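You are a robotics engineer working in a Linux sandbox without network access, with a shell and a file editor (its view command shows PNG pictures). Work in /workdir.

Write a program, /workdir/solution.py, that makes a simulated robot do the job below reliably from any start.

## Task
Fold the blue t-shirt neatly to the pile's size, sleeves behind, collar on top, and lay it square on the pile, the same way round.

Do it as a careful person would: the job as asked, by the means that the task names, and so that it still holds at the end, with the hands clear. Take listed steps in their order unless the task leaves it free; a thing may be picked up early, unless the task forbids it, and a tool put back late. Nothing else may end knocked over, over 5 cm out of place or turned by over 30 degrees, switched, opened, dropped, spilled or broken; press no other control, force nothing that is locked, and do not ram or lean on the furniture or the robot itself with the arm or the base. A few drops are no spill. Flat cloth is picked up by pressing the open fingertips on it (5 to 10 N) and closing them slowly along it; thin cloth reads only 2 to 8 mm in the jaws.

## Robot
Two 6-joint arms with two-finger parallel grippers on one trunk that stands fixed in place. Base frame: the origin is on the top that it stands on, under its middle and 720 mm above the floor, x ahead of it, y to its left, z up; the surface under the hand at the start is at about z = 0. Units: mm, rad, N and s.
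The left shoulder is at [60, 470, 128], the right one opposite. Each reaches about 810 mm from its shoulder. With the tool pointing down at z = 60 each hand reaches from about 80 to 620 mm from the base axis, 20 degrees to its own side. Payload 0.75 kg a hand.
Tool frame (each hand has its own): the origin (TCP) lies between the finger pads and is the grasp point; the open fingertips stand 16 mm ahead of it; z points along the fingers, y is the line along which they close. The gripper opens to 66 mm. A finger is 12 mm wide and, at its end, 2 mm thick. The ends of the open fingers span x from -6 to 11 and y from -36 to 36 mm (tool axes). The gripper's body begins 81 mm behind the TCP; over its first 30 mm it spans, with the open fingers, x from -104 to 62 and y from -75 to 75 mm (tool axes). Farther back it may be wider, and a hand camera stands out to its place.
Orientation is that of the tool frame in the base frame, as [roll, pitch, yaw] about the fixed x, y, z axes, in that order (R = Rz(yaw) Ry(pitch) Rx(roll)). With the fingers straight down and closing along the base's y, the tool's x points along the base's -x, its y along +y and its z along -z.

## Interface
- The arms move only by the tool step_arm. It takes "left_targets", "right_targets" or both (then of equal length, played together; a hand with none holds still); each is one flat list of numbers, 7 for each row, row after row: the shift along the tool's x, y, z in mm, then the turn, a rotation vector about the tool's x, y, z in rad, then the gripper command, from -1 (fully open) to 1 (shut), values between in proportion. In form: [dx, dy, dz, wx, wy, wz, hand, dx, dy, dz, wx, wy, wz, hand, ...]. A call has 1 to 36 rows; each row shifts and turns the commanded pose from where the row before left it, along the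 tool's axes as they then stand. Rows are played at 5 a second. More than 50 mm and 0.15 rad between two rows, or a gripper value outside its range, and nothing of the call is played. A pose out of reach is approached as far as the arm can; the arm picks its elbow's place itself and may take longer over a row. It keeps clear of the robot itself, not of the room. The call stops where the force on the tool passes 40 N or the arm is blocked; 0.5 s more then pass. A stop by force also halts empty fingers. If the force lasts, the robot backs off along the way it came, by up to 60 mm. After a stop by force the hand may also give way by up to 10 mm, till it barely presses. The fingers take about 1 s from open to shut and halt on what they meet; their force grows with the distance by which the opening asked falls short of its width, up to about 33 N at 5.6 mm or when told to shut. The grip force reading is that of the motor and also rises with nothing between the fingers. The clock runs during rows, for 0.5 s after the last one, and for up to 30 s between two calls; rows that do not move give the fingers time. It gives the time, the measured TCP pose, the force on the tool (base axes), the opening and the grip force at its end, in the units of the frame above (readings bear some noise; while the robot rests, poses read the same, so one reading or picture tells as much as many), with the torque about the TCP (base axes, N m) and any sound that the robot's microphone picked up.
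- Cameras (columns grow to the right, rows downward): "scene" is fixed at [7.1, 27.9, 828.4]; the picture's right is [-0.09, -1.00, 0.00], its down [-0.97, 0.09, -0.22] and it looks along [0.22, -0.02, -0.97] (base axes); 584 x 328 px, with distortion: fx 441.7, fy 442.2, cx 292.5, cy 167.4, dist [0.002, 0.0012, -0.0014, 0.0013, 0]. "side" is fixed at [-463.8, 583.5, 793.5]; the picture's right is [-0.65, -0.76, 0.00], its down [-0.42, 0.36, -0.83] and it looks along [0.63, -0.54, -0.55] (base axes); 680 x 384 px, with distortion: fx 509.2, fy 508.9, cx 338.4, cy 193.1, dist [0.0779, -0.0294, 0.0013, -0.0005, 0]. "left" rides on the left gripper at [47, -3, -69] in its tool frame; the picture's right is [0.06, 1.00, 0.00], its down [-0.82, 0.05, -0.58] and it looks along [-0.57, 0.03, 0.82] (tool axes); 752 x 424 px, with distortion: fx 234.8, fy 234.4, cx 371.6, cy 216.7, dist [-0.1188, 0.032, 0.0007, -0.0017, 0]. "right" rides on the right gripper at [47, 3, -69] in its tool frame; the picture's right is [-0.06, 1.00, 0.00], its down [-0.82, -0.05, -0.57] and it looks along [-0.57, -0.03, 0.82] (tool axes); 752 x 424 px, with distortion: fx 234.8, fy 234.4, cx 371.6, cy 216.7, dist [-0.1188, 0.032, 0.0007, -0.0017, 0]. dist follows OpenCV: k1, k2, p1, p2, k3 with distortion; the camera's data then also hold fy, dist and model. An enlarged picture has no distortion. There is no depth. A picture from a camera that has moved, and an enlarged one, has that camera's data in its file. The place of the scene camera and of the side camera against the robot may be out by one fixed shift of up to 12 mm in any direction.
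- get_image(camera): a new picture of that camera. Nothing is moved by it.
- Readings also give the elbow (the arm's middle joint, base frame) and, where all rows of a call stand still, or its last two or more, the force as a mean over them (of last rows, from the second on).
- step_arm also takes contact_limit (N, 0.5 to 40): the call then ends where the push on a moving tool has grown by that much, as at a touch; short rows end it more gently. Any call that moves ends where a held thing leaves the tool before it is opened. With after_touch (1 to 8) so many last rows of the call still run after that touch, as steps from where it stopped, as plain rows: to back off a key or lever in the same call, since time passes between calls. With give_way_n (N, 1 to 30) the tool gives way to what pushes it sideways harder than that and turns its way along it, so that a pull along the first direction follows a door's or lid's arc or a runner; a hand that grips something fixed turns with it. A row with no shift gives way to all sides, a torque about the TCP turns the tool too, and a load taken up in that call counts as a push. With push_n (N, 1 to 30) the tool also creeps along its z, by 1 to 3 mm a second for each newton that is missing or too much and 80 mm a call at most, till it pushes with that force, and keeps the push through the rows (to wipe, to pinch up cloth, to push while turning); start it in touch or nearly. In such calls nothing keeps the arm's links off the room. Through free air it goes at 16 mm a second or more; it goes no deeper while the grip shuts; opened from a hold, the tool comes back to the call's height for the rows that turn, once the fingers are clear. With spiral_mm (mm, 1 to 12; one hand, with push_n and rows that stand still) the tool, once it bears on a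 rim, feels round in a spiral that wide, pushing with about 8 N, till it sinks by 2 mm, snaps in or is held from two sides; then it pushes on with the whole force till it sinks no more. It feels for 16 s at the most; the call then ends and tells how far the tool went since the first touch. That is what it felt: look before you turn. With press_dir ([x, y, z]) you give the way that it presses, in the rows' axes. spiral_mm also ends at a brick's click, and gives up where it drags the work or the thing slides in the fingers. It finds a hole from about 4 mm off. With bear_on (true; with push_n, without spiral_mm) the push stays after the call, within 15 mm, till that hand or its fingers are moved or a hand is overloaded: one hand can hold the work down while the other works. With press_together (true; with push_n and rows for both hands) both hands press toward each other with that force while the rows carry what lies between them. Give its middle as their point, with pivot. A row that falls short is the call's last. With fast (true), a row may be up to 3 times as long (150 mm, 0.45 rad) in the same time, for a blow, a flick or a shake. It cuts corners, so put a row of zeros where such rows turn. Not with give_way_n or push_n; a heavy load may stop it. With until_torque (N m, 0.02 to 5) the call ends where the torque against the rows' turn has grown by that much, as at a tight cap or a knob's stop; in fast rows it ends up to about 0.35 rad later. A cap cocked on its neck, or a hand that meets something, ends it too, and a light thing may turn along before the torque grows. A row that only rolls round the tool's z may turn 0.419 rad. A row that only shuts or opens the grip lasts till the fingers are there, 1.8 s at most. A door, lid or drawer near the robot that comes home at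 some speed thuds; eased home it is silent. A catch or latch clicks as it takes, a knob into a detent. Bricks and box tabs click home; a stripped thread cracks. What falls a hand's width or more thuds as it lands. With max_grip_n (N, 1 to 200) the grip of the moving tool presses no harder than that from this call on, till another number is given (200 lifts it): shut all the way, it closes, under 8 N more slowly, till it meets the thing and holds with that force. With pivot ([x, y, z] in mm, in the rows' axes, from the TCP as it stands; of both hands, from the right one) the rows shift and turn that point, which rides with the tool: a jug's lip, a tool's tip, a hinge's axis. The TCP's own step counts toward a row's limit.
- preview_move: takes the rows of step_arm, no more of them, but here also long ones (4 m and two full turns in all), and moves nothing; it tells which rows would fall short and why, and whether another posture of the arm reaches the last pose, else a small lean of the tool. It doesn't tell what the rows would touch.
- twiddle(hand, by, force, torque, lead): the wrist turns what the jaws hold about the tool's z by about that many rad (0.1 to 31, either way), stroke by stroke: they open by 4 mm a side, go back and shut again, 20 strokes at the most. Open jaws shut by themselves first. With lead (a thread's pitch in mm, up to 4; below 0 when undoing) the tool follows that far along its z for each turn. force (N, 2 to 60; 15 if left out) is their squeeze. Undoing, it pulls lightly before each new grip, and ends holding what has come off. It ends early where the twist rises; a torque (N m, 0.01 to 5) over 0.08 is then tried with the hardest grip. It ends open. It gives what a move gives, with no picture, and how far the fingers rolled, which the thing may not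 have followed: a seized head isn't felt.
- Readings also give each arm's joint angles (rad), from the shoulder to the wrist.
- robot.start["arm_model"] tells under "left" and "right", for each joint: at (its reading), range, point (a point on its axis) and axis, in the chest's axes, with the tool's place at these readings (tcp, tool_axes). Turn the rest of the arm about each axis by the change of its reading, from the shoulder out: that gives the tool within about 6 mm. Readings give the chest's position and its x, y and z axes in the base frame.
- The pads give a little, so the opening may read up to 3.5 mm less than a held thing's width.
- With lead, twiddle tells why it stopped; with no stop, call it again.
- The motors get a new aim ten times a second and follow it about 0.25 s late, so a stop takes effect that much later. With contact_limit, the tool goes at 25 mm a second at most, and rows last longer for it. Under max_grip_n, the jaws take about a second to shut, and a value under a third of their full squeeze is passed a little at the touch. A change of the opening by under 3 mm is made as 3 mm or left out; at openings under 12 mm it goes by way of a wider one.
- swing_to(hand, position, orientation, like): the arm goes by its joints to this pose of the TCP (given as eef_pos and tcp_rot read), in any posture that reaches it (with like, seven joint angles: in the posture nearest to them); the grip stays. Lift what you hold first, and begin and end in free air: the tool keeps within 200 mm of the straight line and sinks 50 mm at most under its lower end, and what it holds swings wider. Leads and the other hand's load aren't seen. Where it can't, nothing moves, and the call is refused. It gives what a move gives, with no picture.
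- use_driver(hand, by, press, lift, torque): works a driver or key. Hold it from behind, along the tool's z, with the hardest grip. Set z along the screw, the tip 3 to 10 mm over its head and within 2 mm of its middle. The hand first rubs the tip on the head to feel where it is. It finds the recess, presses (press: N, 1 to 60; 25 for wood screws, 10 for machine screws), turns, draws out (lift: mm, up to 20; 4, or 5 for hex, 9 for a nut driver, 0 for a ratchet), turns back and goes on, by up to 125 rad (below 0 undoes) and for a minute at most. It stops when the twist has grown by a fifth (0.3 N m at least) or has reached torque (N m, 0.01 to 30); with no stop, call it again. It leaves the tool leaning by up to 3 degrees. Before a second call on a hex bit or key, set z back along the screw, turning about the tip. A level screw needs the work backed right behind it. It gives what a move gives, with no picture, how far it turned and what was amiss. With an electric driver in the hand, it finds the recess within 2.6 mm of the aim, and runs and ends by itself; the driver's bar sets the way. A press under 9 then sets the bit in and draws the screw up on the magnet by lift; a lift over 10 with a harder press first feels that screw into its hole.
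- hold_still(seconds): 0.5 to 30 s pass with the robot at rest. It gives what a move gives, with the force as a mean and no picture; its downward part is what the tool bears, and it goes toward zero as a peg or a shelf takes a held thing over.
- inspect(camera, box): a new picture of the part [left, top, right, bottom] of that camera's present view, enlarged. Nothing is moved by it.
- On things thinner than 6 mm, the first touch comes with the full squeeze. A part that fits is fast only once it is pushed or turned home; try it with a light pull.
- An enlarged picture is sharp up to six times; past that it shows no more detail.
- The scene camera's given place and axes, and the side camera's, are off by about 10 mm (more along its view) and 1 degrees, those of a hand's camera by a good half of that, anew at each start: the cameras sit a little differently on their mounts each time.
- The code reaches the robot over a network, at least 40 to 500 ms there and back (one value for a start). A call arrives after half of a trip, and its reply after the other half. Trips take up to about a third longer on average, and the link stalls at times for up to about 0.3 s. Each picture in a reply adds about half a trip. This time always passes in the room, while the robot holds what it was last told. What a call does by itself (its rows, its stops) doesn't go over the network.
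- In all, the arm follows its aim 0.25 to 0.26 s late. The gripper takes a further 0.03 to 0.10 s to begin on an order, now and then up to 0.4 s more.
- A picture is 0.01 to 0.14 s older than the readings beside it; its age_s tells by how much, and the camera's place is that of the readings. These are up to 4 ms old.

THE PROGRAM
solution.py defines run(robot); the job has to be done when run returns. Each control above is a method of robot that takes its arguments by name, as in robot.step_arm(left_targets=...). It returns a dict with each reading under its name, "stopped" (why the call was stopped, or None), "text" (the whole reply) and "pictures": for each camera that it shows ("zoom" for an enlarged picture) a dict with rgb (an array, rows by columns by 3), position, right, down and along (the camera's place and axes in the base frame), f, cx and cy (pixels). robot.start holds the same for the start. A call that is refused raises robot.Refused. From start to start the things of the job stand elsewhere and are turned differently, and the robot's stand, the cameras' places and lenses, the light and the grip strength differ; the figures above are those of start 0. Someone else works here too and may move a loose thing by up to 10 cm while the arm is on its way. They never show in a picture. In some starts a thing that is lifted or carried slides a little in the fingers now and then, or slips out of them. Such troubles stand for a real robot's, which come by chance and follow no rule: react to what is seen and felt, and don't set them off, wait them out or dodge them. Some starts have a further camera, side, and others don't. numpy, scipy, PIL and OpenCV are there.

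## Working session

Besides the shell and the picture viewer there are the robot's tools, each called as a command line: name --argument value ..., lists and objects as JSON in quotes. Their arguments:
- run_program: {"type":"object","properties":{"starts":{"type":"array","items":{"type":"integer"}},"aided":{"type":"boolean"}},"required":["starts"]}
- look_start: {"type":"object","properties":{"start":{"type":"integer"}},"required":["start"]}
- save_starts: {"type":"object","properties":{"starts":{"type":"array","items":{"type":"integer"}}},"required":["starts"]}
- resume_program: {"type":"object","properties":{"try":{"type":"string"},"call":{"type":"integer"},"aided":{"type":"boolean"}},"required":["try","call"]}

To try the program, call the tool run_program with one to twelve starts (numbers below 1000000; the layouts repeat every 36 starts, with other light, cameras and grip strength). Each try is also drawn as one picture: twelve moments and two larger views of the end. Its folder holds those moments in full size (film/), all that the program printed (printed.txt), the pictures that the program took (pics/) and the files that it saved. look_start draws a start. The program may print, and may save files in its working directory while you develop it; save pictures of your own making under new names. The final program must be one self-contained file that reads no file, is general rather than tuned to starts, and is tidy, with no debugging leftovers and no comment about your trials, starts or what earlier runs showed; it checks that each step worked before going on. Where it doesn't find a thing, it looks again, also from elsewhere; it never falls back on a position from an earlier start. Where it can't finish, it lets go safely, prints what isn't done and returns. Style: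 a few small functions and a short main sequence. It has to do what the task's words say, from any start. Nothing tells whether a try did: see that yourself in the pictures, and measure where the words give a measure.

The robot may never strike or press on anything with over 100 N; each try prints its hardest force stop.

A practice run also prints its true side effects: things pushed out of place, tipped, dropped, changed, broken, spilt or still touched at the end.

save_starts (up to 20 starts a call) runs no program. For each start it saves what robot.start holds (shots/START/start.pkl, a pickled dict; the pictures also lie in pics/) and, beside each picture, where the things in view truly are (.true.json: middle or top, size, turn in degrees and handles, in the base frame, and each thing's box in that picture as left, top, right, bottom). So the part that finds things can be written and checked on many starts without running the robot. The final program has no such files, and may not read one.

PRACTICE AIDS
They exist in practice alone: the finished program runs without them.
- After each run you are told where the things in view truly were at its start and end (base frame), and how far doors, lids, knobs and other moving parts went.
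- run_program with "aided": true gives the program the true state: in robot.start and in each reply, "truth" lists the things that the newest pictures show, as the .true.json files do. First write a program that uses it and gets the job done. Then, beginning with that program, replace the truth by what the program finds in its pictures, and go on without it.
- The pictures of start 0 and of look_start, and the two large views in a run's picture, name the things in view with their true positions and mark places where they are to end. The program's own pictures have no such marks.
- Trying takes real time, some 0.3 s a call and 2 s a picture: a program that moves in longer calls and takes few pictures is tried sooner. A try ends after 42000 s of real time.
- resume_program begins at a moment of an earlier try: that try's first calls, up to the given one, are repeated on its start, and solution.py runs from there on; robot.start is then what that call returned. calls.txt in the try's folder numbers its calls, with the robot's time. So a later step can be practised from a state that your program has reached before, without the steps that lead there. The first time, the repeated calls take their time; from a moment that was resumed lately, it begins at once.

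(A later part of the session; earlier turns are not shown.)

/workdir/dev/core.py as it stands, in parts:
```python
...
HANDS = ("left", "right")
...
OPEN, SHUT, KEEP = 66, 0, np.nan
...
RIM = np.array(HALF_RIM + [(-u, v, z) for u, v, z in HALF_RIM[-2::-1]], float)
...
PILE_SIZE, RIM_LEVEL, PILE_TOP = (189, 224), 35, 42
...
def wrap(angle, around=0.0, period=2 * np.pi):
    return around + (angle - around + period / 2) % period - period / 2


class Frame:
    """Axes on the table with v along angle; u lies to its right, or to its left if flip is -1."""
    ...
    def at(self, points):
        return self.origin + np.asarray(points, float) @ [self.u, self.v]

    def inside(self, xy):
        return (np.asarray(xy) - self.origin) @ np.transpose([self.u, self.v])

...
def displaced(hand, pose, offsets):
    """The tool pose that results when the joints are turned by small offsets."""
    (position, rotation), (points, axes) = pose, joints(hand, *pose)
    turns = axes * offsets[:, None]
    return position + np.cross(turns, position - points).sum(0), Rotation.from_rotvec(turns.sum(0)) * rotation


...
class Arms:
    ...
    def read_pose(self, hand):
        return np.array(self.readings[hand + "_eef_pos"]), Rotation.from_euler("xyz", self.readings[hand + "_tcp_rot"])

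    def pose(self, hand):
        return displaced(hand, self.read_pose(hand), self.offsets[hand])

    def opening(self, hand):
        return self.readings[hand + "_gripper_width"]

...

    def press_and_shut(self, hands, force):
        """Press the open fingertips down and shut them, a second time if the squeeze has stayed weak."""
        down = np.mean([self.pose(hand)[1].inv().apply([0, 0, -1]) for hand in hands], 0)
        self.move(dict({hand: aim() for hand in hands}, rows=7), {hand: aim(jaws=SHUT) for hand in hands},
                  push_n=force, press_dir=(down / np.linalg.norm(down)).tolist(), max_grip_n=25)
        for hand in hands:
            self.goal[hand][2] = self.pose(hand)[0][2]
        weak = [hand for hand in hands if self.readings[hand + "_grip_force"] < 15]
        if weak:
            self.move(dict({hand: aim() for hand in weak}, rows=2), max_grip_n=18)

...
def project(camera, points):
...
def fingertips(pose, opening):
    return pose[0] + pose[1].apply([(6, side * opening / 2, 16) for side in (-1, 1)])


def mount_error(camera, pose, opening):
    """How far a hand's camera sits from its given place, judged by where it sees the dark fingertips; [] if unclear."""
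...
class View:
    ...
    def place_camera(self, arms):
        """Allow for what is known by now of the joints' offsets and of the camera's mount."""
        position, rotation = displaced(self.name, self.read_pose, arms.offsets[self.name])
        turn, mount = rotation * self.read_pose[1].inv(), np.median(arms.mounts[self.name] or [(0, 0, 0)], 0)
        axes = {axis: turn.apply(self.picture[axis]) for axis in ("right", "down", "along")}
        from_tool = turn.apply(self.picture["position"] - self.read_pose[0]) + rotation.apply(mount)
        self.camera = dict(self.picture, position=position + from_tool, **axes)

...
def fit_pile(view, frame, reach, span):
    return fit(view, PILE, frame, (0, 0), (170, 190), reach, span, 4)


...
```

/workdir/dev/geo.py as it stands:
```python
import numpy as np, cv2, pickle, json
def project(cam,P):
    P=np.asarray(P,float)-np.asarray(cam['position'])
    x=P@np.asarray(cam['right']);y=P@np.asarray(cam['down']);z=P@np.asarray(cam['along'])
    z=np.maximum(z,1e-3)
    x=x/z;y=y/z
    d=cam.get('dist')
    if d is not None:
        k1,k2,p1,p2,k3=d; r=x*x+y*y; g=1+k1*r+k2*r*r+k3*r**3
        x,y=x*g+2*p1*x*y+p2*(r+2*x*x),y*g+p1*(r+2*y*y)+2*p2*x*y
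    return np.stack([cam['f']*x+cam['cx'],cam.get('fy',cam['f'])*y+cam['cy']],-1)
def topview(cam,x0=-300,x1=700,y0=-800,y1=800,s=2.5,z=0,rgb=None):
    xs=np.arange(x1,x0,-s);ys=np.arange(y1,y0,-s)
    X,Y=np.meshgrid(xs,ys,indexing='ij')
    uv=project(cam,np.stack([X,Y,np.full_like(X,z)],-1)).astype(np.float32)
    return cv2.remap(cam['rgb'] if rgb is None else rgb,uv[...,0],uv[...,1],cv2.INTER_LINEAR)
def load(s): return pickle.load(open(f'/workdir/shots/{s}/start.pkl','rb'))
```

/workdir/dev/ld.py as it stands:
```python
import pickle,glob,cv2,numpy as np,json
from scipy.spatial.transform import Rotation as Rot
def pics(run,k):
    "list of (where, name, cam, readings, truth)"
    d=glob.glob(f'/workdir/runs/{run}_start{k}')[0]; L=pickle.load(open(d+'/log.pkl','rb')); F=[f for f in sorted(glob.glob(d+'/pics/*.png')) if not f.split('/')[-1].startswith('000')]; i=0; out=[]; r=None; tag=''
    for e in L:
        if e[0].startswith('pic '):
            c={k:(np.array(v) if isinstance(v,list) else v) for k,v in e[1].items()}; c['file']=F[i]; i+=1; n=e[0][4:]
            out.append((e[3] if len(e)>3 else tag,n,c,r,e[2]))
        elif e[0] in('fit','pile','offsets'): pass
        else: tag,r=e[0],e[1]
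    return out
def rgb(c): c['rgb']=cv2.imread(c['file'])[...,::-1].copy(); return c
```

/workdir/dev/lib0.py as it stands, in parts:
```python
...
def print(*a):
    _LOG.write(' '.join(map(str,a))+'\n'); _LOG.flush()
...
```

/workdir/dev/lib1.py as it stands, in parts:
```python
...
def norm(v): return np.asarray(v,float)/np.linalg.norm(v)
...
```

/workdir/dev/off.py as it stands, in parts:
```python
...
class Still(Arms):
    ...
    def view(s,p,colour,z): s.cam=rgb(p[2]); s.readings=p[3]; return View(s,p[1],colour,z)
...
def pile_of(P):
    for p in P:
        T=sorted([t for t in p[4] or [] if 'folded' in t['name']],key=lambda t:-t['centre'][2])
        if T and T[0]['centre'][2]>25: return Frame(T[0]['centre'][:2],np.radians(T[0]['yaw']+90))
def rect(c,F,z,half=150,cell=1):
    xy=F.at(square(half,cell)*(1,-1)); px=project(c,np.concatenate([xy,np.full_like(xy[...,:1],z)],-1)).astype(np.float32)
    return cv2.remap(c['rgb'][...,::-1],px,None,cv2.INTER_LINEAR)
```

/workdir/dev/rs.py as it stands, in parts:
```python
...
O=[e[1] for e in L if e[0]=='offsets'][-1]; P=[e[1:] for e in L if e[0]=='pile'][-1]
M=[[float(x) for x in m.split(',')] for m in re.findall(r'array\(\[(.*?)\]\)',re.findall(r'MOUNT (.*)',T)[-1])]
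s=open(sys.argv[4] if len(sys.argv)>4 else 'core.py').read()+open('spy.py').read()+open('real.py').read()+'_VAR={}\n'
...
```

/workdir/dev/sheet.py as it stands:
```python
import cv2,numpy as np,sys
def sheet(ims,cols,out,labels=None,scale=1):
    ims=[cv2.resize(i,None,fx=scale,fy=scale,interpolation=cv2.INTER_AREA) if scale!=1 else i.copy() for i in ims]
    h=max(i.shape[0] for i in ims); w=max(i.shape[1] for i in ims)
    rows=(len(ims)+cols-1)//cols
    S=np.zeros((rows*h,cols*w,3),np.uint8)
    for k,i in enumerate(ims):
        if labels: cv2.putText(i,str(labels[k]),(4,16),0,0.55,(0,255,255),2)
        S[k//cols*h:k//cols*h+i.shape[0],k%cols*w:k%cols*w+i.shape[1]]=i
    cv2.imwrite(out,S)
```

```bash
cd /workdir/dev; python3 tb.py 036 039 040 041 042 045 2>/dev/null > /tmp/tb.txt; head -1 /tmp/tb.txt | awk '{print $1,$2,$3,$17,$18,$21,$22,$23,$25,$26,$27,$28,$29}'; awk 'NR>1 && $3==0 {print $2%36,$1,$2,$17,$18,$21,"|",$22,$23,$25,"|",$27,$28,$29}' /tmp/tb.txt | sort -n | awk '{printf "%s%s", $0, (NR%2?"      ":"\n")}'
```

```text
run k A hemF hemN neck foldF foldN ws open dhF dhN dneck
4 40 292 -41 46 1 | 95 83 193 | 1 7 19      4 45 364 -63 28 -4 | 84 90 192 | -37 -5 20
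5 36 221 -34 39 -4 | 91 78 201 | 5 4 10      5 39 257 -44 31 -19 | 100 81 224 | -6 38 13
5 40 293 -40 15 -20 | 96 87 201 | 19 8 0      5 41 329 -86 34 21 | 103 87 215 | 20 28 -4
5 42 365 -47 -8 -53 | 85 77 198 | 5 31 8      5 45 365 -59 11 -19 | 102 80 221 | 66 62 -4
9 42 369 -107 57 35 | 86 103 196 | -41 -20 10      9 45 369 -28 -25 -5 | 81 85 185 | -1 43 10
10 42 370 -35 15 -6 | 75 88 188 | -5 19 7      10 45 370 -27 34 -7 | 80 87 176 | -16 -8 18
11 36 227 -42 43 -4 | 99 95 203 | 1 2 -6      11 41 335 -57 20 -7 | 103 85 196 | 10 25 18
11 45 335 -32 12 -5 | 80 85 188 | 14 19 -5      18 40 306 -57 21 7 | 89 93 203 | 10 25 -5
18 41 342 -25 35 -11 | 74 84 207 | -4 -17 -4      18 42 378 -58 35 -4 | 78 94 186 | -15 15 -10
18 45 378 -59 10 -8 | 72 90 202 | 26 41 -33      20 36 236 -23 69 -3 | 86 91 189 | 11 -39 -13
20 39 272 -14 61 13 | 85 79 201 | 6 3 0      20 40 308 -23 64 12 | 79 91 219 | 2 -17 6
20 41 344 -24 52 6 | 92 86 206 | 4 -23 2      20 42 380 -16 63 -1 | 82 88 194 | 9 -28 12
20 45 380 -20 31 -7 | 76 93 198 | 19 -10 12      26 42 386 -49 36 -2 | 83 91 189 | -3 -4 10
26 45 386 -44 35 -5 | 82 89 184 | 2 -2 14      27 36 243 -67 6 -13 | 119 82 221 | 25 23 4
27 39 279 -72 46 -9 | 96 94 203 | -32 -21 -1      27 40 315 -49 30 8 | 103 93 216 | 80 -12 -6
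27 41 351 -64 31 5 | 89 85 206 | -10 3 19      27 42 387 -42 1 -13 | 90 78 195 | 1 64 11
27 45 387 -38 45 -3 | 83 83 194 | 14 3 -8      28 39 280 -35 28 2 | 72 89 211 | 13 16 23
28 40 316 -25 31 7 | 82 89 213 | 0 -10 -2      28 41 352 -28 41 3 | 76 89 195 | 18 -11 -6
29 39 281 -27 51 5 | 97 77 193 | -10 -8 -9      29 40 317 -36 54 17 | 106 71 207 | -5 -28 -16
29 41 353 -33 21 19 | 100 67 191 | 3 7 -2      29 45 317 -24 48 3 | 94 71 203 | -13 -14 12
30 36 246 -51 19 4 | 88 96 228 | -1 33 24      30 39 282 -45 14 10 | 76 85 205 | -16 19 16
30 40 318 -58 49 7 | 66 108 212 | 9 -17 -18      30 41 354 -55 17 -2 | 68 95 207 | 8 29 19
30 42 390 -48 2 -2 | 71 80 184 | -3 3 17      30 45 390 -61 20 -6 | 75 88 198 | -10 -15 16
31 40 319 -37 38 -3 | 87 87 204 | 18 2 26      32 41 356 -58 27 -1 | 76 82 192 | -38 5 17
33 36 249 -45 25 -13 | 90 89 203 | -17 13 20      33 40 321 -53 38 -9 | 94 89 198 | -11 -6 10
33 42 393 -38 27 -9 | 88 81 196 | -5 4 18      33 45 393 -49 30 -12 | 80 80 190 | -7 8 20
```

```bash
cd /workdir/dev; cat > pv.py <<'E'
from off import *
# survey views of the pile, rectified in the found frame
rows=[]
for a in sys.argv[1:]:
    run,k=a.split(':'); d=f'/workdir/runs/{run}_start{k}'; L=pickle.load(open(d+'/log.pkl','rb')); P=pics(run,k); S=Still(); S.offsets=[e[1] for e in L if e[0]=='offsets'][0]; row=[]
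    F=Frame(*[e[1:] for e in L if e[0]=='pile'][-1]); T=pile_of(P); V=[S.view(p,pale,RIM_LEVEL) for p in P if 'survey' in p[0]]
    for v in V: v.place_camera(S)
    print(a,[round(np.degrees(wrap(fit_pile(v,F,10,.2)[0].angle-T.angle)),1) for v in V])
    for v in [V[i] for i in(0,2,4,5,8)]:
        im=rect(v.camera,F,RIM_LEVEL,150,.9).copy(); px=lambda xy:np.int32((F.inside(xy)*(1,-1)+150)/.9)
        cv2.polylines(im,[px(F.at(RIM[:,:2]))],True,(0,0,255),1); cv2.polylines(im,[px(T.at(np.array([(-1,-1),(1,-1),(1,1),(-1,1)])*(94.5,114.5)))],True,(255,0,0),1); row.append(im)
    rows.append(np.hstack(row))
cv2.imwrite('../view/a.png',np.vstack(rows))
E
python3 pv.py 045:378 041:342 045:390 045:386
```

```text
045:378 [np.float64(5.0), np.float64(5.0), np.float64(5.0), np.float64(5.0), np.float64(5.0), np.float64(2.1), np.float64(5.0), np.float64(5.0), np.float64(5.0), np.float64(5.0)]
041:342 [np.float64(4.1), np.float64(4.1), np.float64(4.1), np.float64(4.1), np.float64(4.1), np.float64(4.1), np.float64(4.1), np.float64(1.3), np.float64(4.1), np.float64(4.1)]
045:390 [np.float64(2.2), np.float64(2.2), np.float64(2.2), np.float64(2.2), np.float64(2.2), np.float64(2.2), np.float64(2.2), np.float64(-0.7), np.float64(5.1), np.float64(2.2)]
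045:386 [np.float64(-0.1), np.float64(-0.1), np.float64(-0.1), np.float64(-0.1), np.float64(-0.1), np.float64(-0.1), np.float64(-0.1), np.float64(-3.0), np.float64(-0.1), np.float64(-0.1)]
```

View /workdir/view/a.png

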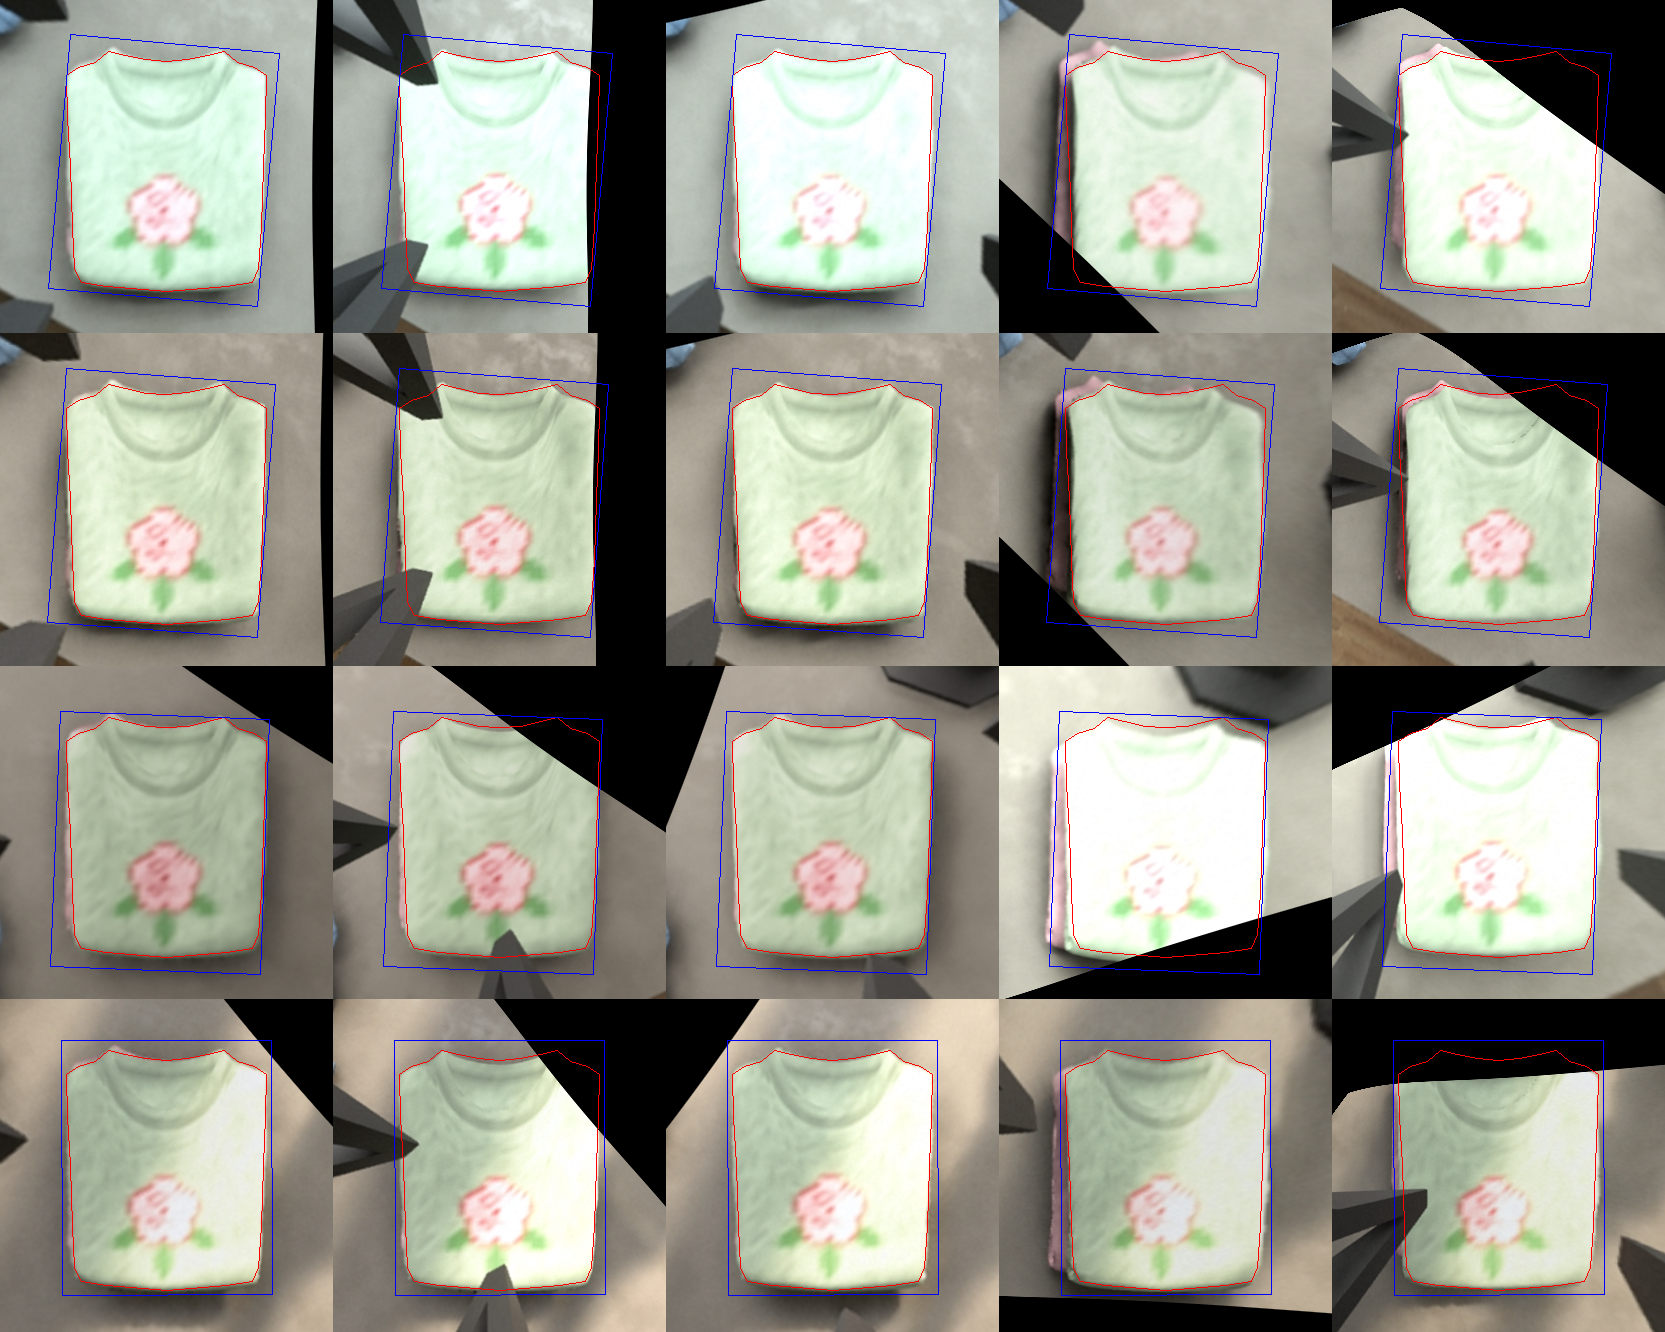

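```bash
cd /workdir/dev; cat > le.py <<'E'
import glob,re,sys,numpy as np
np.set_printoptions(suppress=True,precision=1,linewidth=200)
B={4,5,9,10,11,18,20,26,27,28,29,30,31,32,33}; R={0:[],1:[]}
for run in sys.argv[1:]:
  for d in sorted(glob.glob(f'/workdir/runs/{run}_*')):
    k=int(d.split('start')[-1]); T=open(d+'/log.txt').read(); b=k%36 in B
    lay=[np.array(eval(m)) for m in re.findall(r'TRUTH lay (\[\[.*?\]\]) top',T)]; e=[float(x) for x in re.findall(r'float64\((.*?)\)',re.findall(r'errors (.*)',T)[0])]
    w=[float(x) for x in re.findall(r'WIDTH ([\d.]+)',T)]; c=2 if b else 3; h=1 if b else 0
    wr=float(re.findall(r'fold_sides wall.*\n.*\n.* w ([\d.]+)',T)[0])
    row=[k,wr,*lay[0][c],lay[0][4][2],*lay[1][c],*lay[2][c],e[0],w[1],*lay[0][h],*lay[2][h],e[1],w[3]]; R[b].append(row)
    if run in sys.argv[-1:] or b and run=='042': print(run,'AB'[b],'%d w%.1f | cuff %d %d %d neck z %d | %d %d %d | %d %d %d | err %d top %d || hem %d %d %d | %d %d %d | err %d w %d'%tuple(row))
for b in R:
    if R[b]: print('AB'[b],len(R[b]),np.mean(R[b],0)[1:],'\n sd',np.std(R[b],0)[1:])
E
python3 le.py 041 042 045
```

```text
042 B 365 w4.4 | cuff 110 75 61 neck z 313 | 15 70 5 | 10 72 3 | err -20 top 174 || hem 121 398 121 | -22 396 2 | err -20 w 166
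042 B 369 w3.2 | cuff 106 114 3 neck z 231 | 89 103 1 | 87 102 1 | err 20 top 177 || hem 145 413 117 | -41 416 2 | err 19 w 199
042 B 370 w3.5 | cuff 86 98 34 neck z 276 | 54 114 1 | 50 117 1 | err -18 top 167 || hem 125 422 111 | -39 428 2 | err -2 w 172
042 B 378 w3.3 | cuff 111 101 30 neck z 270 | 70 99 2 | 59 102 4 | err -18 top 135 || hem 135 417 113 | -40 423 2 | err 8 w 188
042 B 380 w3.2 | cuff 117 112 25 neck z 267 | 59 110 1 | 55 112 4 | err -3 top 174 || hem 92 423 121 | -96 418 1 | err -20 w 174
042 B 386 w3.1 | cuff 94 107 26 neck z 271 | 74 106 2 | 69 105 4 | err 11 top 170 || hem 116 424 121 | -54 426 2 | err 3 w 189
042 B 387 w3.6 | cuff 99 88 39 neck z 275 | 31 89 1 | 30 89 4 | err -20 top 153 || hem 137 400 109 | -24 398 2 | err -13 w 173
042 B 390 w3.6 | cuff 125 64 30 neck z 275 | 67 68 1 | 63 69 2 | err -5 top 171 || hem 146 387 93 | -3 402 2 | err 20 w 182
042 B 393 w3.4 | cuff 81 95 28 neck z 274 | 75 93 2 | 70 96 5 | err 10 top 183 || hem 128 422 121 | -46 422 2 | err -7 w 182
045 B 317 w3.8 | cuff 73 111 27 neck z 264 | 64 117 1 | 61 118 3 | err -1 top 170 || hem 99 429 113 | -62 427 2 | err -4 w 172
045 B 335 w4.1 | cuff 93 91 37 neck z 275 | 49 97 1 | 43 96 2 | err -9 top 166 || hem 157 411 108 | -29 414 2 | err 10 w 173
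045 B 364 w3.2 | cuff 143 105 20 neck z 265 | 84 102 1 | 79 106 4 | err 20 top 177 || hem 145 421 121 | -43 422 2 | err 3 w 178
045 B 365 w3.4 | cuff 114 85 24 neck z 274 | 72 99 1 | 67 98 2 | err 20 top 179 || hem 130 406 103 | -7 410 2 | err 20 w 184
045 B 369 w3.8 | cuff 111 67 38 neck z 276 | 50 71 1 | 48 75 5 | err -20 top 161 || hem 136 392 102 | 7 387 2 | err -20 w 162
045 B 370 w3.4 | cuff 103 90 24 neck z 272 | 80 97 1 | 74 99 4 | err 16 top 178 || hem 135 417 111 | -39 421 2 | err 1 w 189
045 B 378 w3.9 | cuff 128 88 34 neck z 277 | 60 87 1 | 52 89 5 | err -20 top 139 || hem 162 406 106 | -8 407 2 | err 20 w 176
045 B 380 w3.6 | cuff 120 106 31 neck z 276 | 53 104 1 | 48 107 4 | err -7 top 178 || hem 124 417 114 | -44 423 2 | err 6 w 175
045 B 386 w3.1 | cuff 106 103 22 neck z 269 | 86 107 1 | 78 108 3 | err 19 top 174 || hem 142 419 121 | -61 427 2 | err -8 w 181
045 B 387 w3.9 | cuff 104 103 33 neck z 273 | 57 115 1 | 51 114 4 | err -16 top 166 || hem 122 407 113 | -50 406 2 | err 7 w 180
045 B 390 w3.8 | cuff 111 78 30 neck z 276 | 73 83 1 | 66 83 4 | err 15 top 176 || hem 151 390 110 | -19 407 2 | err 20 w 182
045 B 393 w3.0 | cuff 78 91 34 neck z 276 | 61 98 1 | 58 98 3 | err 3 top 172 || hem 119 412 110 | -39 416 2 | err -1 w 179
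A 6 [  3.4 105.8 109.8  27.3 267.   70.5 107.3   1.   62.7 105.2   3.7   1.7 178.5 137.3 435.5 115.8 -31.  430.7   2.   -7.8 181.3] 
 sd [ 0.2  8.5  7.8  2.7  4.   3.1  4.7  0.   4.8  4.3  1.1  3.1  4.3 19.2  5.3  4.1 11.8  6.   0.   4.9  5.3]
B 30 [  3.5 109.   96.7  28.5 270.1  63.8  97.5   1.4  58.9  98.8   3.3  -1.8 169.6 135.2 413.  113.3 -36.9 415.4   2.    3.3 179.4] 
 sd [ 0.3 21.3 15.4  9.6 13.2 16.2 14.1  0.9 16.1 13.7  1.3 13.8 10.8 16.7 12.   7.9 21.6 11.2  0.2 13.   8.7]
```

```bash
cd /workdir/dev; cat > wr.py <<'E'
from off import *
import re
for run in sys.argv[1:]:
  for d in sorted(glob.glob(f'/workdir/runs/{run}_*')):
    k=int(d.split('start')[-1]); T=open(d+'/log.txt').read(); L=pickle.load(open(d+'/log.pkl','rb')); O=[e[1] for e in L if e[0]=='offsets'][-1]
    w=[float(x) for x in re.findall(r'WIDTH ([\d.]+)',T)]; c=np.array(eval(re.findall(r'TRUTH fold .* corners (.*)',T)[0])); top=np.ptp(c[c[:,1]>0][:,0]); hem=np.ptp(c[c[:,1]<0][:,0])
    Z=[]
    for e in L:
        if e[0].endswith('press_and_shut') and 'lay_on' not in e[0]:
            for h in HANDS:
                p,R=displaced(h,(np.array(e[1][h+'_eef_pos']),Rotation.from_euler('xyz',e[1][h+'_tcp_rot'])),O[h])
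                if p[2]<40: Z.append('%s%.0f'%(h[0],(p+R.apply((0,0,12)))[2]))
    print(run,k,'top',w[:2],top,'%+d'%(w[1]-top),'hem',w[2:4],hem,'%+d'%(w[3]-hem),' '.join(Z),re.findall(r'MOUNT (.*)',T)[-1].replace('array','').replace(' ',''))
E
python3 wr.py 045; python3 wr.py 041 | cut -c1-90
```

```text
045 317 top [165.0, 170.0] 153 +17 hem [165.0, 172.0] 162 +10 l6 r8 l6 r8 l8 l8 r8 [(3,([4.,-0.6,1.4])),(2,([-4.5,-3.5,0.7]))]
045 335 top [162.0, 166.0] 160 +6 hem [169.0, 173.0] 174 -1 l8 r9 l11 r10 [(4,([-9.9,-0.1,15.6])),(2,([10.3,1.9,-14.9]))]
045 364 top [173.0, 177.0] 164 +13 hem [176.0, 178.0] 174 +4 l5 r7 l7 r7 [(3,([-0.1,1.2,-0.9])),(2,([-4.3,1.6,0.6]))]
045 365 top [182.0, 179.0] 163 +16 hem [181.0, 184.0] 182 +2 l2 r7 l5 r8 [(3,([-1.6,-5.8,-2.2])),(2,([1.8,2.9,5.8]))]
045 369 top [160.0, 161.0] 151 +10 hem [155.0, 162.0] 151 +11 l10 r7 l13 r7 [(4,([-5.2,-1.8,11.7])),(3,([7.6,3.1,-1.2]))]
045 370 top [175.0, 178.0] 175 +3 hem [185.0, 189.0] 185 +4 l5 r7 l8 r6 [(3,([-9.4,2.3,13.])),(2,([-0.6,0.9,-0.6]))]
045 378 top [142.0, 139.0] 151 -12 hem [176.0, 176.0] 179 -3 l5 r10 l7 r9 [(4,([-1.,1.6,4.6])),(2,([-11.1,-3.6,15.7]))]
045 380 top [171.0, 178.0] 165 +13 hem [170.0, 175.0] 175 +0 l3 r7 l4 r8 [(3,([-4.2,1.4,8.8])),(3,([-0.6,1.,4.6]))]
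045 386 top [170.0, 174.0] 166 +8 hem [182.0, 181.0] 188 -7 l6 r8 l9 r8 [(3,([2.3,-3.9,-8.8])),(4,([-3.2,3.3,-1.7]))]
045 387 top [161.0, 166.0] 151 +15 hem [175.0, 180.0] 186 -6 l4 r10 l6 r10 [(3,([-3.5,4.5,5.5])),(2,([-16.6,0.,14.8]))]
045 390 top [174.0, 176.0] 162 +14 hem [178.0, 182.0] 175 +7 l10 r7 l10 r7 l12 l12 r6 r6 [(5,([1.6,-1.7,-5.6])),(2,([1.4,-3.,0.]))]
045 393 top [169.0, 172.0] 157 +15 hem [178.0, 179.0] 177 +2 l3 r6 l5 r5 [(3,([4.6,4.8,-10.8])),(2,([-7.8,7.8,-2.5]))]
041 329 top [169.0, 172.0] 166 +6 hem [191.0, 197.0] 191 +6 l1 r8 l4 r8 [(4,([-6.2,-0.2,0.
041 330 top [176.0, 179.0] 171 +8 hem [177.0, 181.0] 182 -1 l7 r7 l6 r8 [(3,([-2.1,-3.4,1.
041 331 top [167.0, 171.0] 153 +18 hem [168.0, 172.0] 167 +5 l8 r10 l8 r10 l8 r12 r12 [(1,
041 335 top [167.0, 170.0] 160 +10 hem [185.0, 188.0] 175 +13 l8 r9 l10 l10 r10 r10 [(4,([
041 342 top [174.0, 176.0] 168 +8 hem [160.0, 162.0] 159 +3 l5 r7 l7 r6 [(3,([-0.7,2.8,-3.
041 344 top [163.0, 171.0] 141 +30 hem [176.0, 183.0] 192 -9 l3 r7 l4 r7 [(3,([-1.9,-1.5,-
041 346 top [174.0, 175.0] 170 +5 hem [181.0, 184.0] 184 +0 l7 r7 l6 r7 [(2,([-2.6,5.2,-0.
041 351 top [166.0, 173.0] 144 +29 hem [176.0, 178.0] 173 +5 l1 r7 l2 r8 [(3,([-4.9,-1.1,2
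041 352 top [173.0, 179.0] 155 +24 hem [183.0, 187.0] 187 +0 l4 r7 l7 r7 [(3,([-4.2,-3.1,-
041 353 top [163.0, 176.0] 143 +33 hem [174.0, 172.0] 171 +1 l9 r7 l13 r7 [(3,([4.2,-3.6,-
041 354 top [171.0, 173.0] 140 +33 hem [182.0, 183.0] 185 -2 l7 r7 l11 r6 [(5,([-0.4,2.,4.
041 356 top [160.0, 158.0] 161 -3 hem [184.0, 177.0] 176 +1 l6 r8 l6 r8 l8 r8 r8 [(7,([4.3
```

```bash
cd /workdir/dev; cat > mo.py <<'E'
from off import *
tiles=[]
for a in sys.argv[1:]:
    run,k,h=a.split(':'); S=Still(); M=[]; row=[]
    for p in pics(run,k):
        if p[1]!=h or '_finish' in p[0] or not p[0]: continue
        S.readings=p[3]; c=rgb(p[2]); pose=S.read_pose(h); m=mount_error(c,pose,S.opening(h))
        if m:
            M.append(m[0]); t=fingertips(pose,S.opening(h)); e=project(c,t); f=project(c,t-pose[1].apply(m[0])); im=c['rgb'][...,::-1].copy()
            for q in e: cv2.circle(im,tuple(np.int32(q).tolist()),2,(0,255,0),-1)
            for q in f: cv2.circle(im,tuple(np.int32(q).tolist()),2,(0,0,255),-1)
            x,y=np.int32(e.mean(0)); row.append(im[y-50:y+70,x-160:x+160])
    print(a,len(M),np.median(M,0),np.std(M,0)); tiles.append(np.hstack((row[:2]+row[-3:]+[row[0]*0]*5)[:5]))
cv2.imwrite('../view/a.png',np.vstack(tiles))
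E
python3 mo.py 045:378:right 045:387:right 045:335:left 045:335:right 041:356:right 045:393:left
```

```text
045:378:right 10 [-12.1  -0.5  26.6] [ 0.5  2.6 10. ]
045:387:right 6 [-15.4  -1.8   5.3] [ 6.4  4.7 13.7]
045:335:left 10 [-10.7  -0.4  15.5] [0.7 0.5 1.2]
045:335:right 4 [  9.2   2.5 -14.1] [1.1 0.6 1.5]
041:356:right 12 [-0.4  1.6  5.5] [0.9 3.  8.5]
045:393:left 9 [ 3.5  4.  -8.2] [0.8 0.6 1.8]
```

View /workdir/view/a.png

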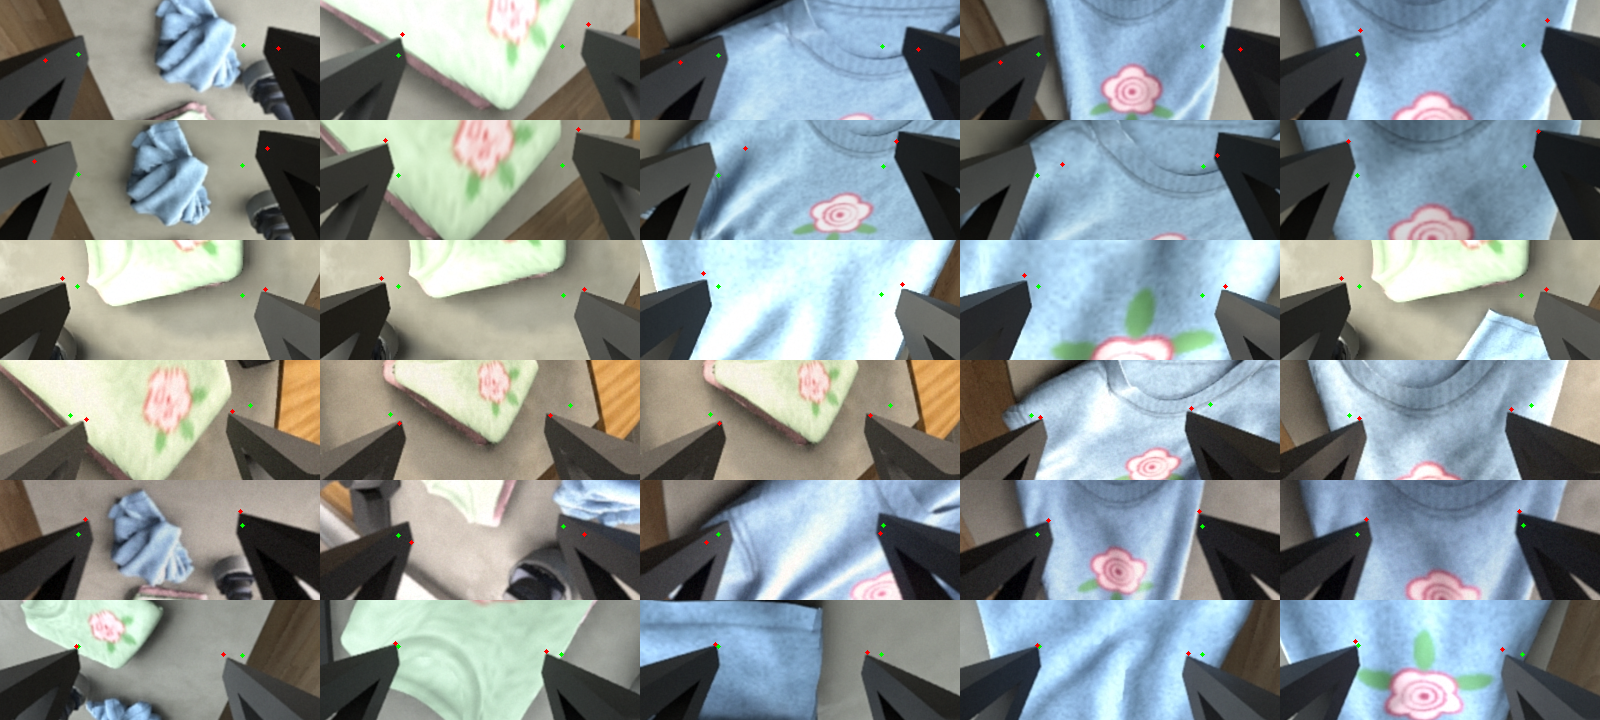

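```bash
cd /workdir/dev
cat > mo2.py <<'E'
from off import *
D=[]
for run in '034 035 036 039 040 041 042 045'.split():
  for d in sorted(glob.glob(f'/workdir/runs/{run}_*')):
    k=d.split('start')[-1]; P=pics(run,k)
    for h in HANDS:
        S=Still(); B=None; out=[]; old=[]
        for p in P:
            if p[1]!=h or '_finish' in p[0] or not p[0] or p[3][h+'_gripper_width']<60: continue
            S.readings=p[3]; c=rgb(p[2]); g=cv2.GaussianBlur(c['rgb'].astype(np.float32),(0,0),.8).mean(2); old+=mount_error(c,S.read_pose(h),S.opening(h))
            out.append(('survey' in p[0],np.uint8(g[60:280,200:550]),S.opening(h))); c={q:v for q,v in c.items() if q!='rgb'}; p[2].pop('rgb')
        D.append((run,k,h,c,S.read_pose(h),out,np.median(old,0) if old else np.zeros(3)))
pickle.dump(D,open('/tmp/mo.pkl','wb'))
E
time python3 mo2.py; cat > mo3.py <<'E'
from off import *
D=pickle.load(open('/tmp/mo.pkl','rb')); T=[]
print(np.unique([round(o[2],1) for d in D for o in d[5]]))
for run,k,h,c,pose,out,old in D:
    if (k,h) not in[('378','right'),('387','right'),('335','left'),('356','right'),('393','left'),('369','right')] or run not in('045','041'): continue
    n=max(i for i,o in enumerate(out) if o[0])+1; G=np.float32([o[1] for o in out])
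    T.append(np.vstack([G[:2].max(0)[30:170],G[:n].max(0)[30:170],G[:n].mean(0)[30:170],G.max(0)[30:170]]))
cv2.imwrite('../view/a.png',np.uint8(np.hstack(T[:5])))
E
python3 mo3.py
```

```text
[65.4 65.5 65.6 65.7 65.8 65.9 66.  66.1]
real	1m17.853s
user	1m10.365s
sys	0m4.171s
```

View /workdir/view/a.png

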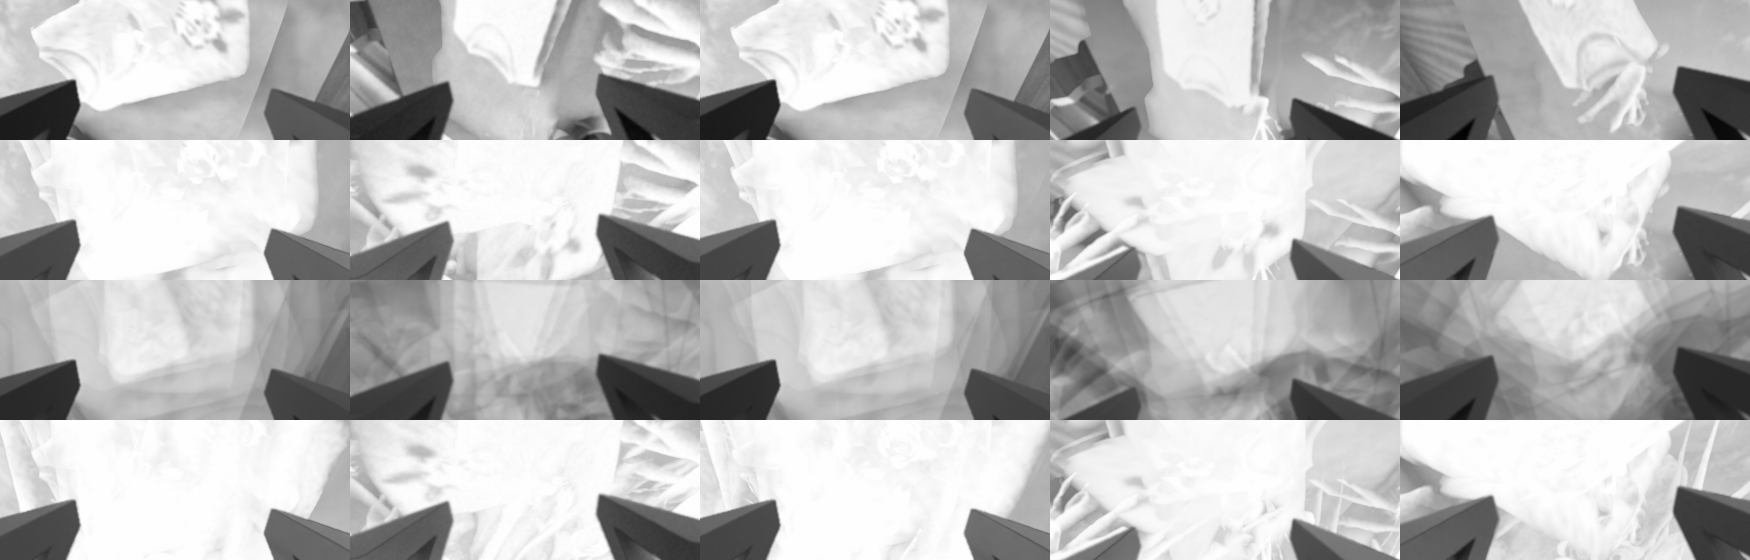

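```bash
cd /workdir/dev; cat > mo4.py <<'E'
from off import *
D=pickle.load(open('/tmp/mo.pkl','rb'))
def new(camera,pose,brightest,W):
    tips=fingertips(pose,OPEN); found=[]; sc=[]
    for side,tip in zip((-1,1),project(camera,tips)):
        wedge=np.ones((61,61),np.float32); cv2.fillPoly(wedge,[np.array(W)*(side,1)+(30,20)],0)
        around=cv2.getRectSubPix(brightest,(141,141),(tip[0],tip[1]+10))
        _,score,_,at=cv2.minMaxLoc(cv2.matchTemplate(around,wedge,cv2.TM_CCOEFF_NORMED)); sc.append(score); found.append(tip+at-40)
    shift=np.zeros(3); axes=pose[1].apply(np.eye(3))
    for _ in range(3):
        seen=project(camera,tips-shift@axes); slopes=[(project(camera,tips-shift@axes-a)-seen).ravel() for a in axes]
        shift+=np.linalg.lstsq(np.transpose(slopes),(found-seen).ravel(),rcond=None)[0]
    return shift,min(sc),np.array(found),np.abs(found-seen).max()
def full(G):
    B=np.zeros((424,752),np.float32); B[60:280,200:550]=G.max(0); return B
for W in ([(0,0),(60,30),(60,70),(18,70),(-4,16)],[(0,0),(60,22),(60,70),(18,70),(-4,22)]):
    R=[];mean=0
    for run,k,h,c,pose,out,old in D:
        n=max(i for i,o in enumerate(out) if o[0])+1; G=np.float32([o[1] for o in out])
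        a,b,e=[new(c,pose,full(g),W) for g in(G[:1],G[:n],G)]; R.append([*a[0],a[1],*b[0],b[1],*e[0],e[1],e[3],*old])
        for s,f in zip((-1,1),e[2]): q=cv2.getRectSubPix(full(G),(81,81),(f[0],f[1]+10))[:,::s]; mean=mean+(q<(q.max()+q.min())/2)
    R=np.array(R); np.set_printoptions(precision=2)
    print('mean',R[:,8:11].mean(0),'sd',R[:,8:11].std(0),'scores survey',np.percentile(R[:,7],[0,5,50]),'end',np.percentile(R[:,11],[0,5,50]),'res',np.percentile(R[:,12],[50,95,100]))
    d=np.linalg.norm(R[:,4:7]-R[:,8:11],axis=1); print(' survey vs end',np.percentile(d,[50,90,99,100]))
    d=np.linalg.norm(R[:,13:]-R[:,8:11],axis=1); print(' old vs end',np.percentile(d,[50,80,90,95,100]))
    d=np.linalg.norm(R[:,:3]-R[:,8:11],axis=1); print(' first vs end',[(t,(R[:,3]>t).mean().round(2),np.percentile(d[R[:,3]>t],[50,90,100])) for t in(.7,.8,.85)])
m=mean/mean.max()
print([(y-30,int(np.argmax(m[y]>.5))-40) for y in range(30,81,5)]); print([(x-40,int(np.argmax(m[:,x]>.5))-30) for x in range(40,81,5)])
for r,d in zip(R,D):
    if np.linalg.norm(r[13:]-r[8:11])>7: print(d[:3],r[8:11],r[13:])
E
python3 mo4.py
```

```text
mean [-2.67 -0.02 -1.34] sd [5.26 3.18 6.38] scores survey [0.74 0.79 0.89] end [0.81 0.86 0.91] res [ 0.73  2.12 28.37]
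 survey vs end [ 0.3   1.07  4.02 21.81]
 old vs end [ 1.36  2.77  4.21 17.72 23.48]
 first vs end [(0.7, np.float64(0.66), array([ 1.62, 17.61, 23.06])), (0.8, np.float64(0.36), array([ 1.43,  2.89, 20.43])), (0.85, np.float64(0.18), array([1.33, 2.06, 2.55]))]
mean [-2.28 -0.1  -1.16] sd [5.19 3.29 6.06] scores survey [0.72 0.82 0.93] end [0.81 0.9  0.95] res [0.75 1.87 4.87]
 survey vs end [ 0.    0.69 11.57 40.1 ]
 old vs end [ 1.42  2.43  4.16 17.81 24.9 ]
 first vs end [(0.7, np.float64(0.71), array([ 0.83,  9.2 , 40.56])), (0.8, np.float64(0.45), array([ 0.71,  1.73, 22.14])), (0.85, np.float64(0.31), array([0.68, 1.37, 2.06]))]
[(0, -40), (5, 0), (10, -1), (15, -2), (20, -3), (25, -3), (30, -1), (35, 1), (40, 3), (45, 5), (50, 7)]
[(0, 4), (5, 2), (10, 4), (15, 5), (20, 7), (25, 9), (30, 10), (35, 12), (40, 13)]
('034', '111', 'right') [-5.73  0.5  -7.7 ] [-5.45  0.44  7.86]
('034', '123', 'right') [-1.84 -2.77 -8.5 ] [-1.08 -2.74 -0.17]
('034', '141', 'right') [-7.15 -7.21 -0.88] [-5.77 -3.19 16.43]
('034', '154', 'right') [-3.31 -0.91 -8.71] [-1.92  3.35  9.67]
('034', '178', 'left') [  3.16 -11.38 -17.45] [-8.39 -1.58  2.31]
('035', '153', 'right') [-4.86  3.11 -9.92] [-4.93  7.89  8.04]
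('039', '272', 'right') [-12.26  -2.88  -0.87] [-13.17   2.88  20.58]
('039', '282', 'right') [-7.38 -0.24 -8.09] [-6.96  2.6   1.65]
('040', '294', 'left') [-14.41  -4.64   2.19] [-16.15   1.87  24.7 ]
('040', '306', 'right') [-12.3   -4.89  -3.35] [-12.26   0.55  18.24]
('041', '356', 'right') [ -1.23  -1.22 -12.03] [-0.45  1.62  5.53]
('042', '378', 'right') [-9.89 -6.04  3.96] [-11.93  -0.44  26.08]
('042', '387', 'right') [-15.76  -2.04   3.34] [-16.33   1.57  22.24]
('045', '378', 'right') [-9.91 -5.61  3.97] [-12.07  -0.52  26.56]
```

```bash
cd /workdir/dev; cat > mo5.py <<'E'
exec(open('mo4.py').read().split('for W in')[0])
W=[(0,0),(60,21),(60,70),(14,70),(-3,22)]; R=[]; T=[]
for run,k,h,c,pose,out,old in D:
    n=max(i for i,o in enumerate(out) if o[0])+1; G=np.float32([o[1] for o in out])
    A=[new(c,pose,full(G[:i]),W) for i in(1,2,n,n+3,n+6,len(G))]; ref=np.median([a[0] for a in A[2:]],0)
    R.append([[np.linalg.norm(a[0]-ref),a[1],a[3]] for a in A])
    for a,i in zip(A[2:],(n,n+3,n+6,len(G))):
        if np.linalg.norm(a[0]-ref)>4 or a[1]<.8:
            print(run,k,h,i,a[0],ref,'%.2f res %.1f'%(a[1],a[3])); im=cv2.cvtColor(np.uint8(full(G[:i])),cv2.COLOR_GRAY2BGR)
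            for q in a[2]: cv2.circle(im,tuple(np.int32(q).tolist()),3,(0,0,255),-1)
            T.append(im[90:230,200:550]); break
R=np.array(R); np.set_printoptions(precision=2)
for j in range(6):
    for t in(.7,.8,.85): ok=R[:,j,1]>t; print(j,t,ok.mean().round(2),np.percentile(R[ok,j,0],[50,95,100]),end=' | ')
    print()
if T: T+=[T[0]*0]*(-len(T)%4); cv2.imwrite('../view/a.png',np.vstack([np.hstack(T[i:i+4]) for i in range(0,len(T),4)]))
E
python3 mo5.py
```

```text
034 111 left 6 [-4.1 -7.1 -9.2] [-2.4 -7.1 -9.9] 0.79 res 23.1
034 178 left 6 [-4.3  3.6 19. ] [-0.3 -3.8  0.2] 0.75 res 28.3
034 216 left 6 [-2.   7.4 16.4] [-2.8  4.5  6.6] 0.72 res 25.6
039 258 left 6 [-0.5 -0.8 -4.3] [-0.6 -0.7 -4. ] 0.80 res 2.6
039 259 left 6 [-4.2  1.6  4.4] [-4.1  1.4  4.5] 0.79 res 0.7
039 268 left 9 [-6.8 -3.7 -1.2] [-6.8 -3.7 -1.2] 0.74 res 0.0
042 393 right 6 [-8.6  7.1 -5.5] [-8.6  7.2 -5. ] 0.77 res 0.1
045 393 right 6 [-8.6  6.7 -5.5] [-8.5  6.8 -5.1] 0.77 res 0.1
0 0.7 0.74 [ 0.77 18.7  23.07] | 0 0.8 0.46 [ 0.65  1.92 22.43] | 0 0.85 0.32 [0.59 1.53 1.96] | 
1 0.7 0.95 [ 0.75 15.31 56.75] | 1 0.8 0.68 [ 0.7   2.46 26.34] | 1 0.85 0.45 [ 0.62  1.41 26.34] | 
2 0.7 1.0 [ 0.    0.64 20.58] | 2 0.8 0.96 [0.   0.54 1.02] | 2 0.85 0.9 [0.   0.52 0.86] | 
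3 0.7 1.0 [ 0.    0.36 20.3 ] | 3 0.8 0.96 [0.   0.33 1.09] | 3 0.85 0.92 [0.   0.33 1.09] | 
4 0.7 1.0 [ 0.    0.42 23.61] | 4 0.8 0.99 [ 0.    0.39 23.61] | 4 0.85 0.96 [0.   0.36 0.85] | 
5 0.7 1.0 [ 0.    0.82 20.24] | 5 0.8 1.0 [ 0.    0.82 20.24] | 5 0.85 0.99 [ 0.    0.8  10.21] | 
```

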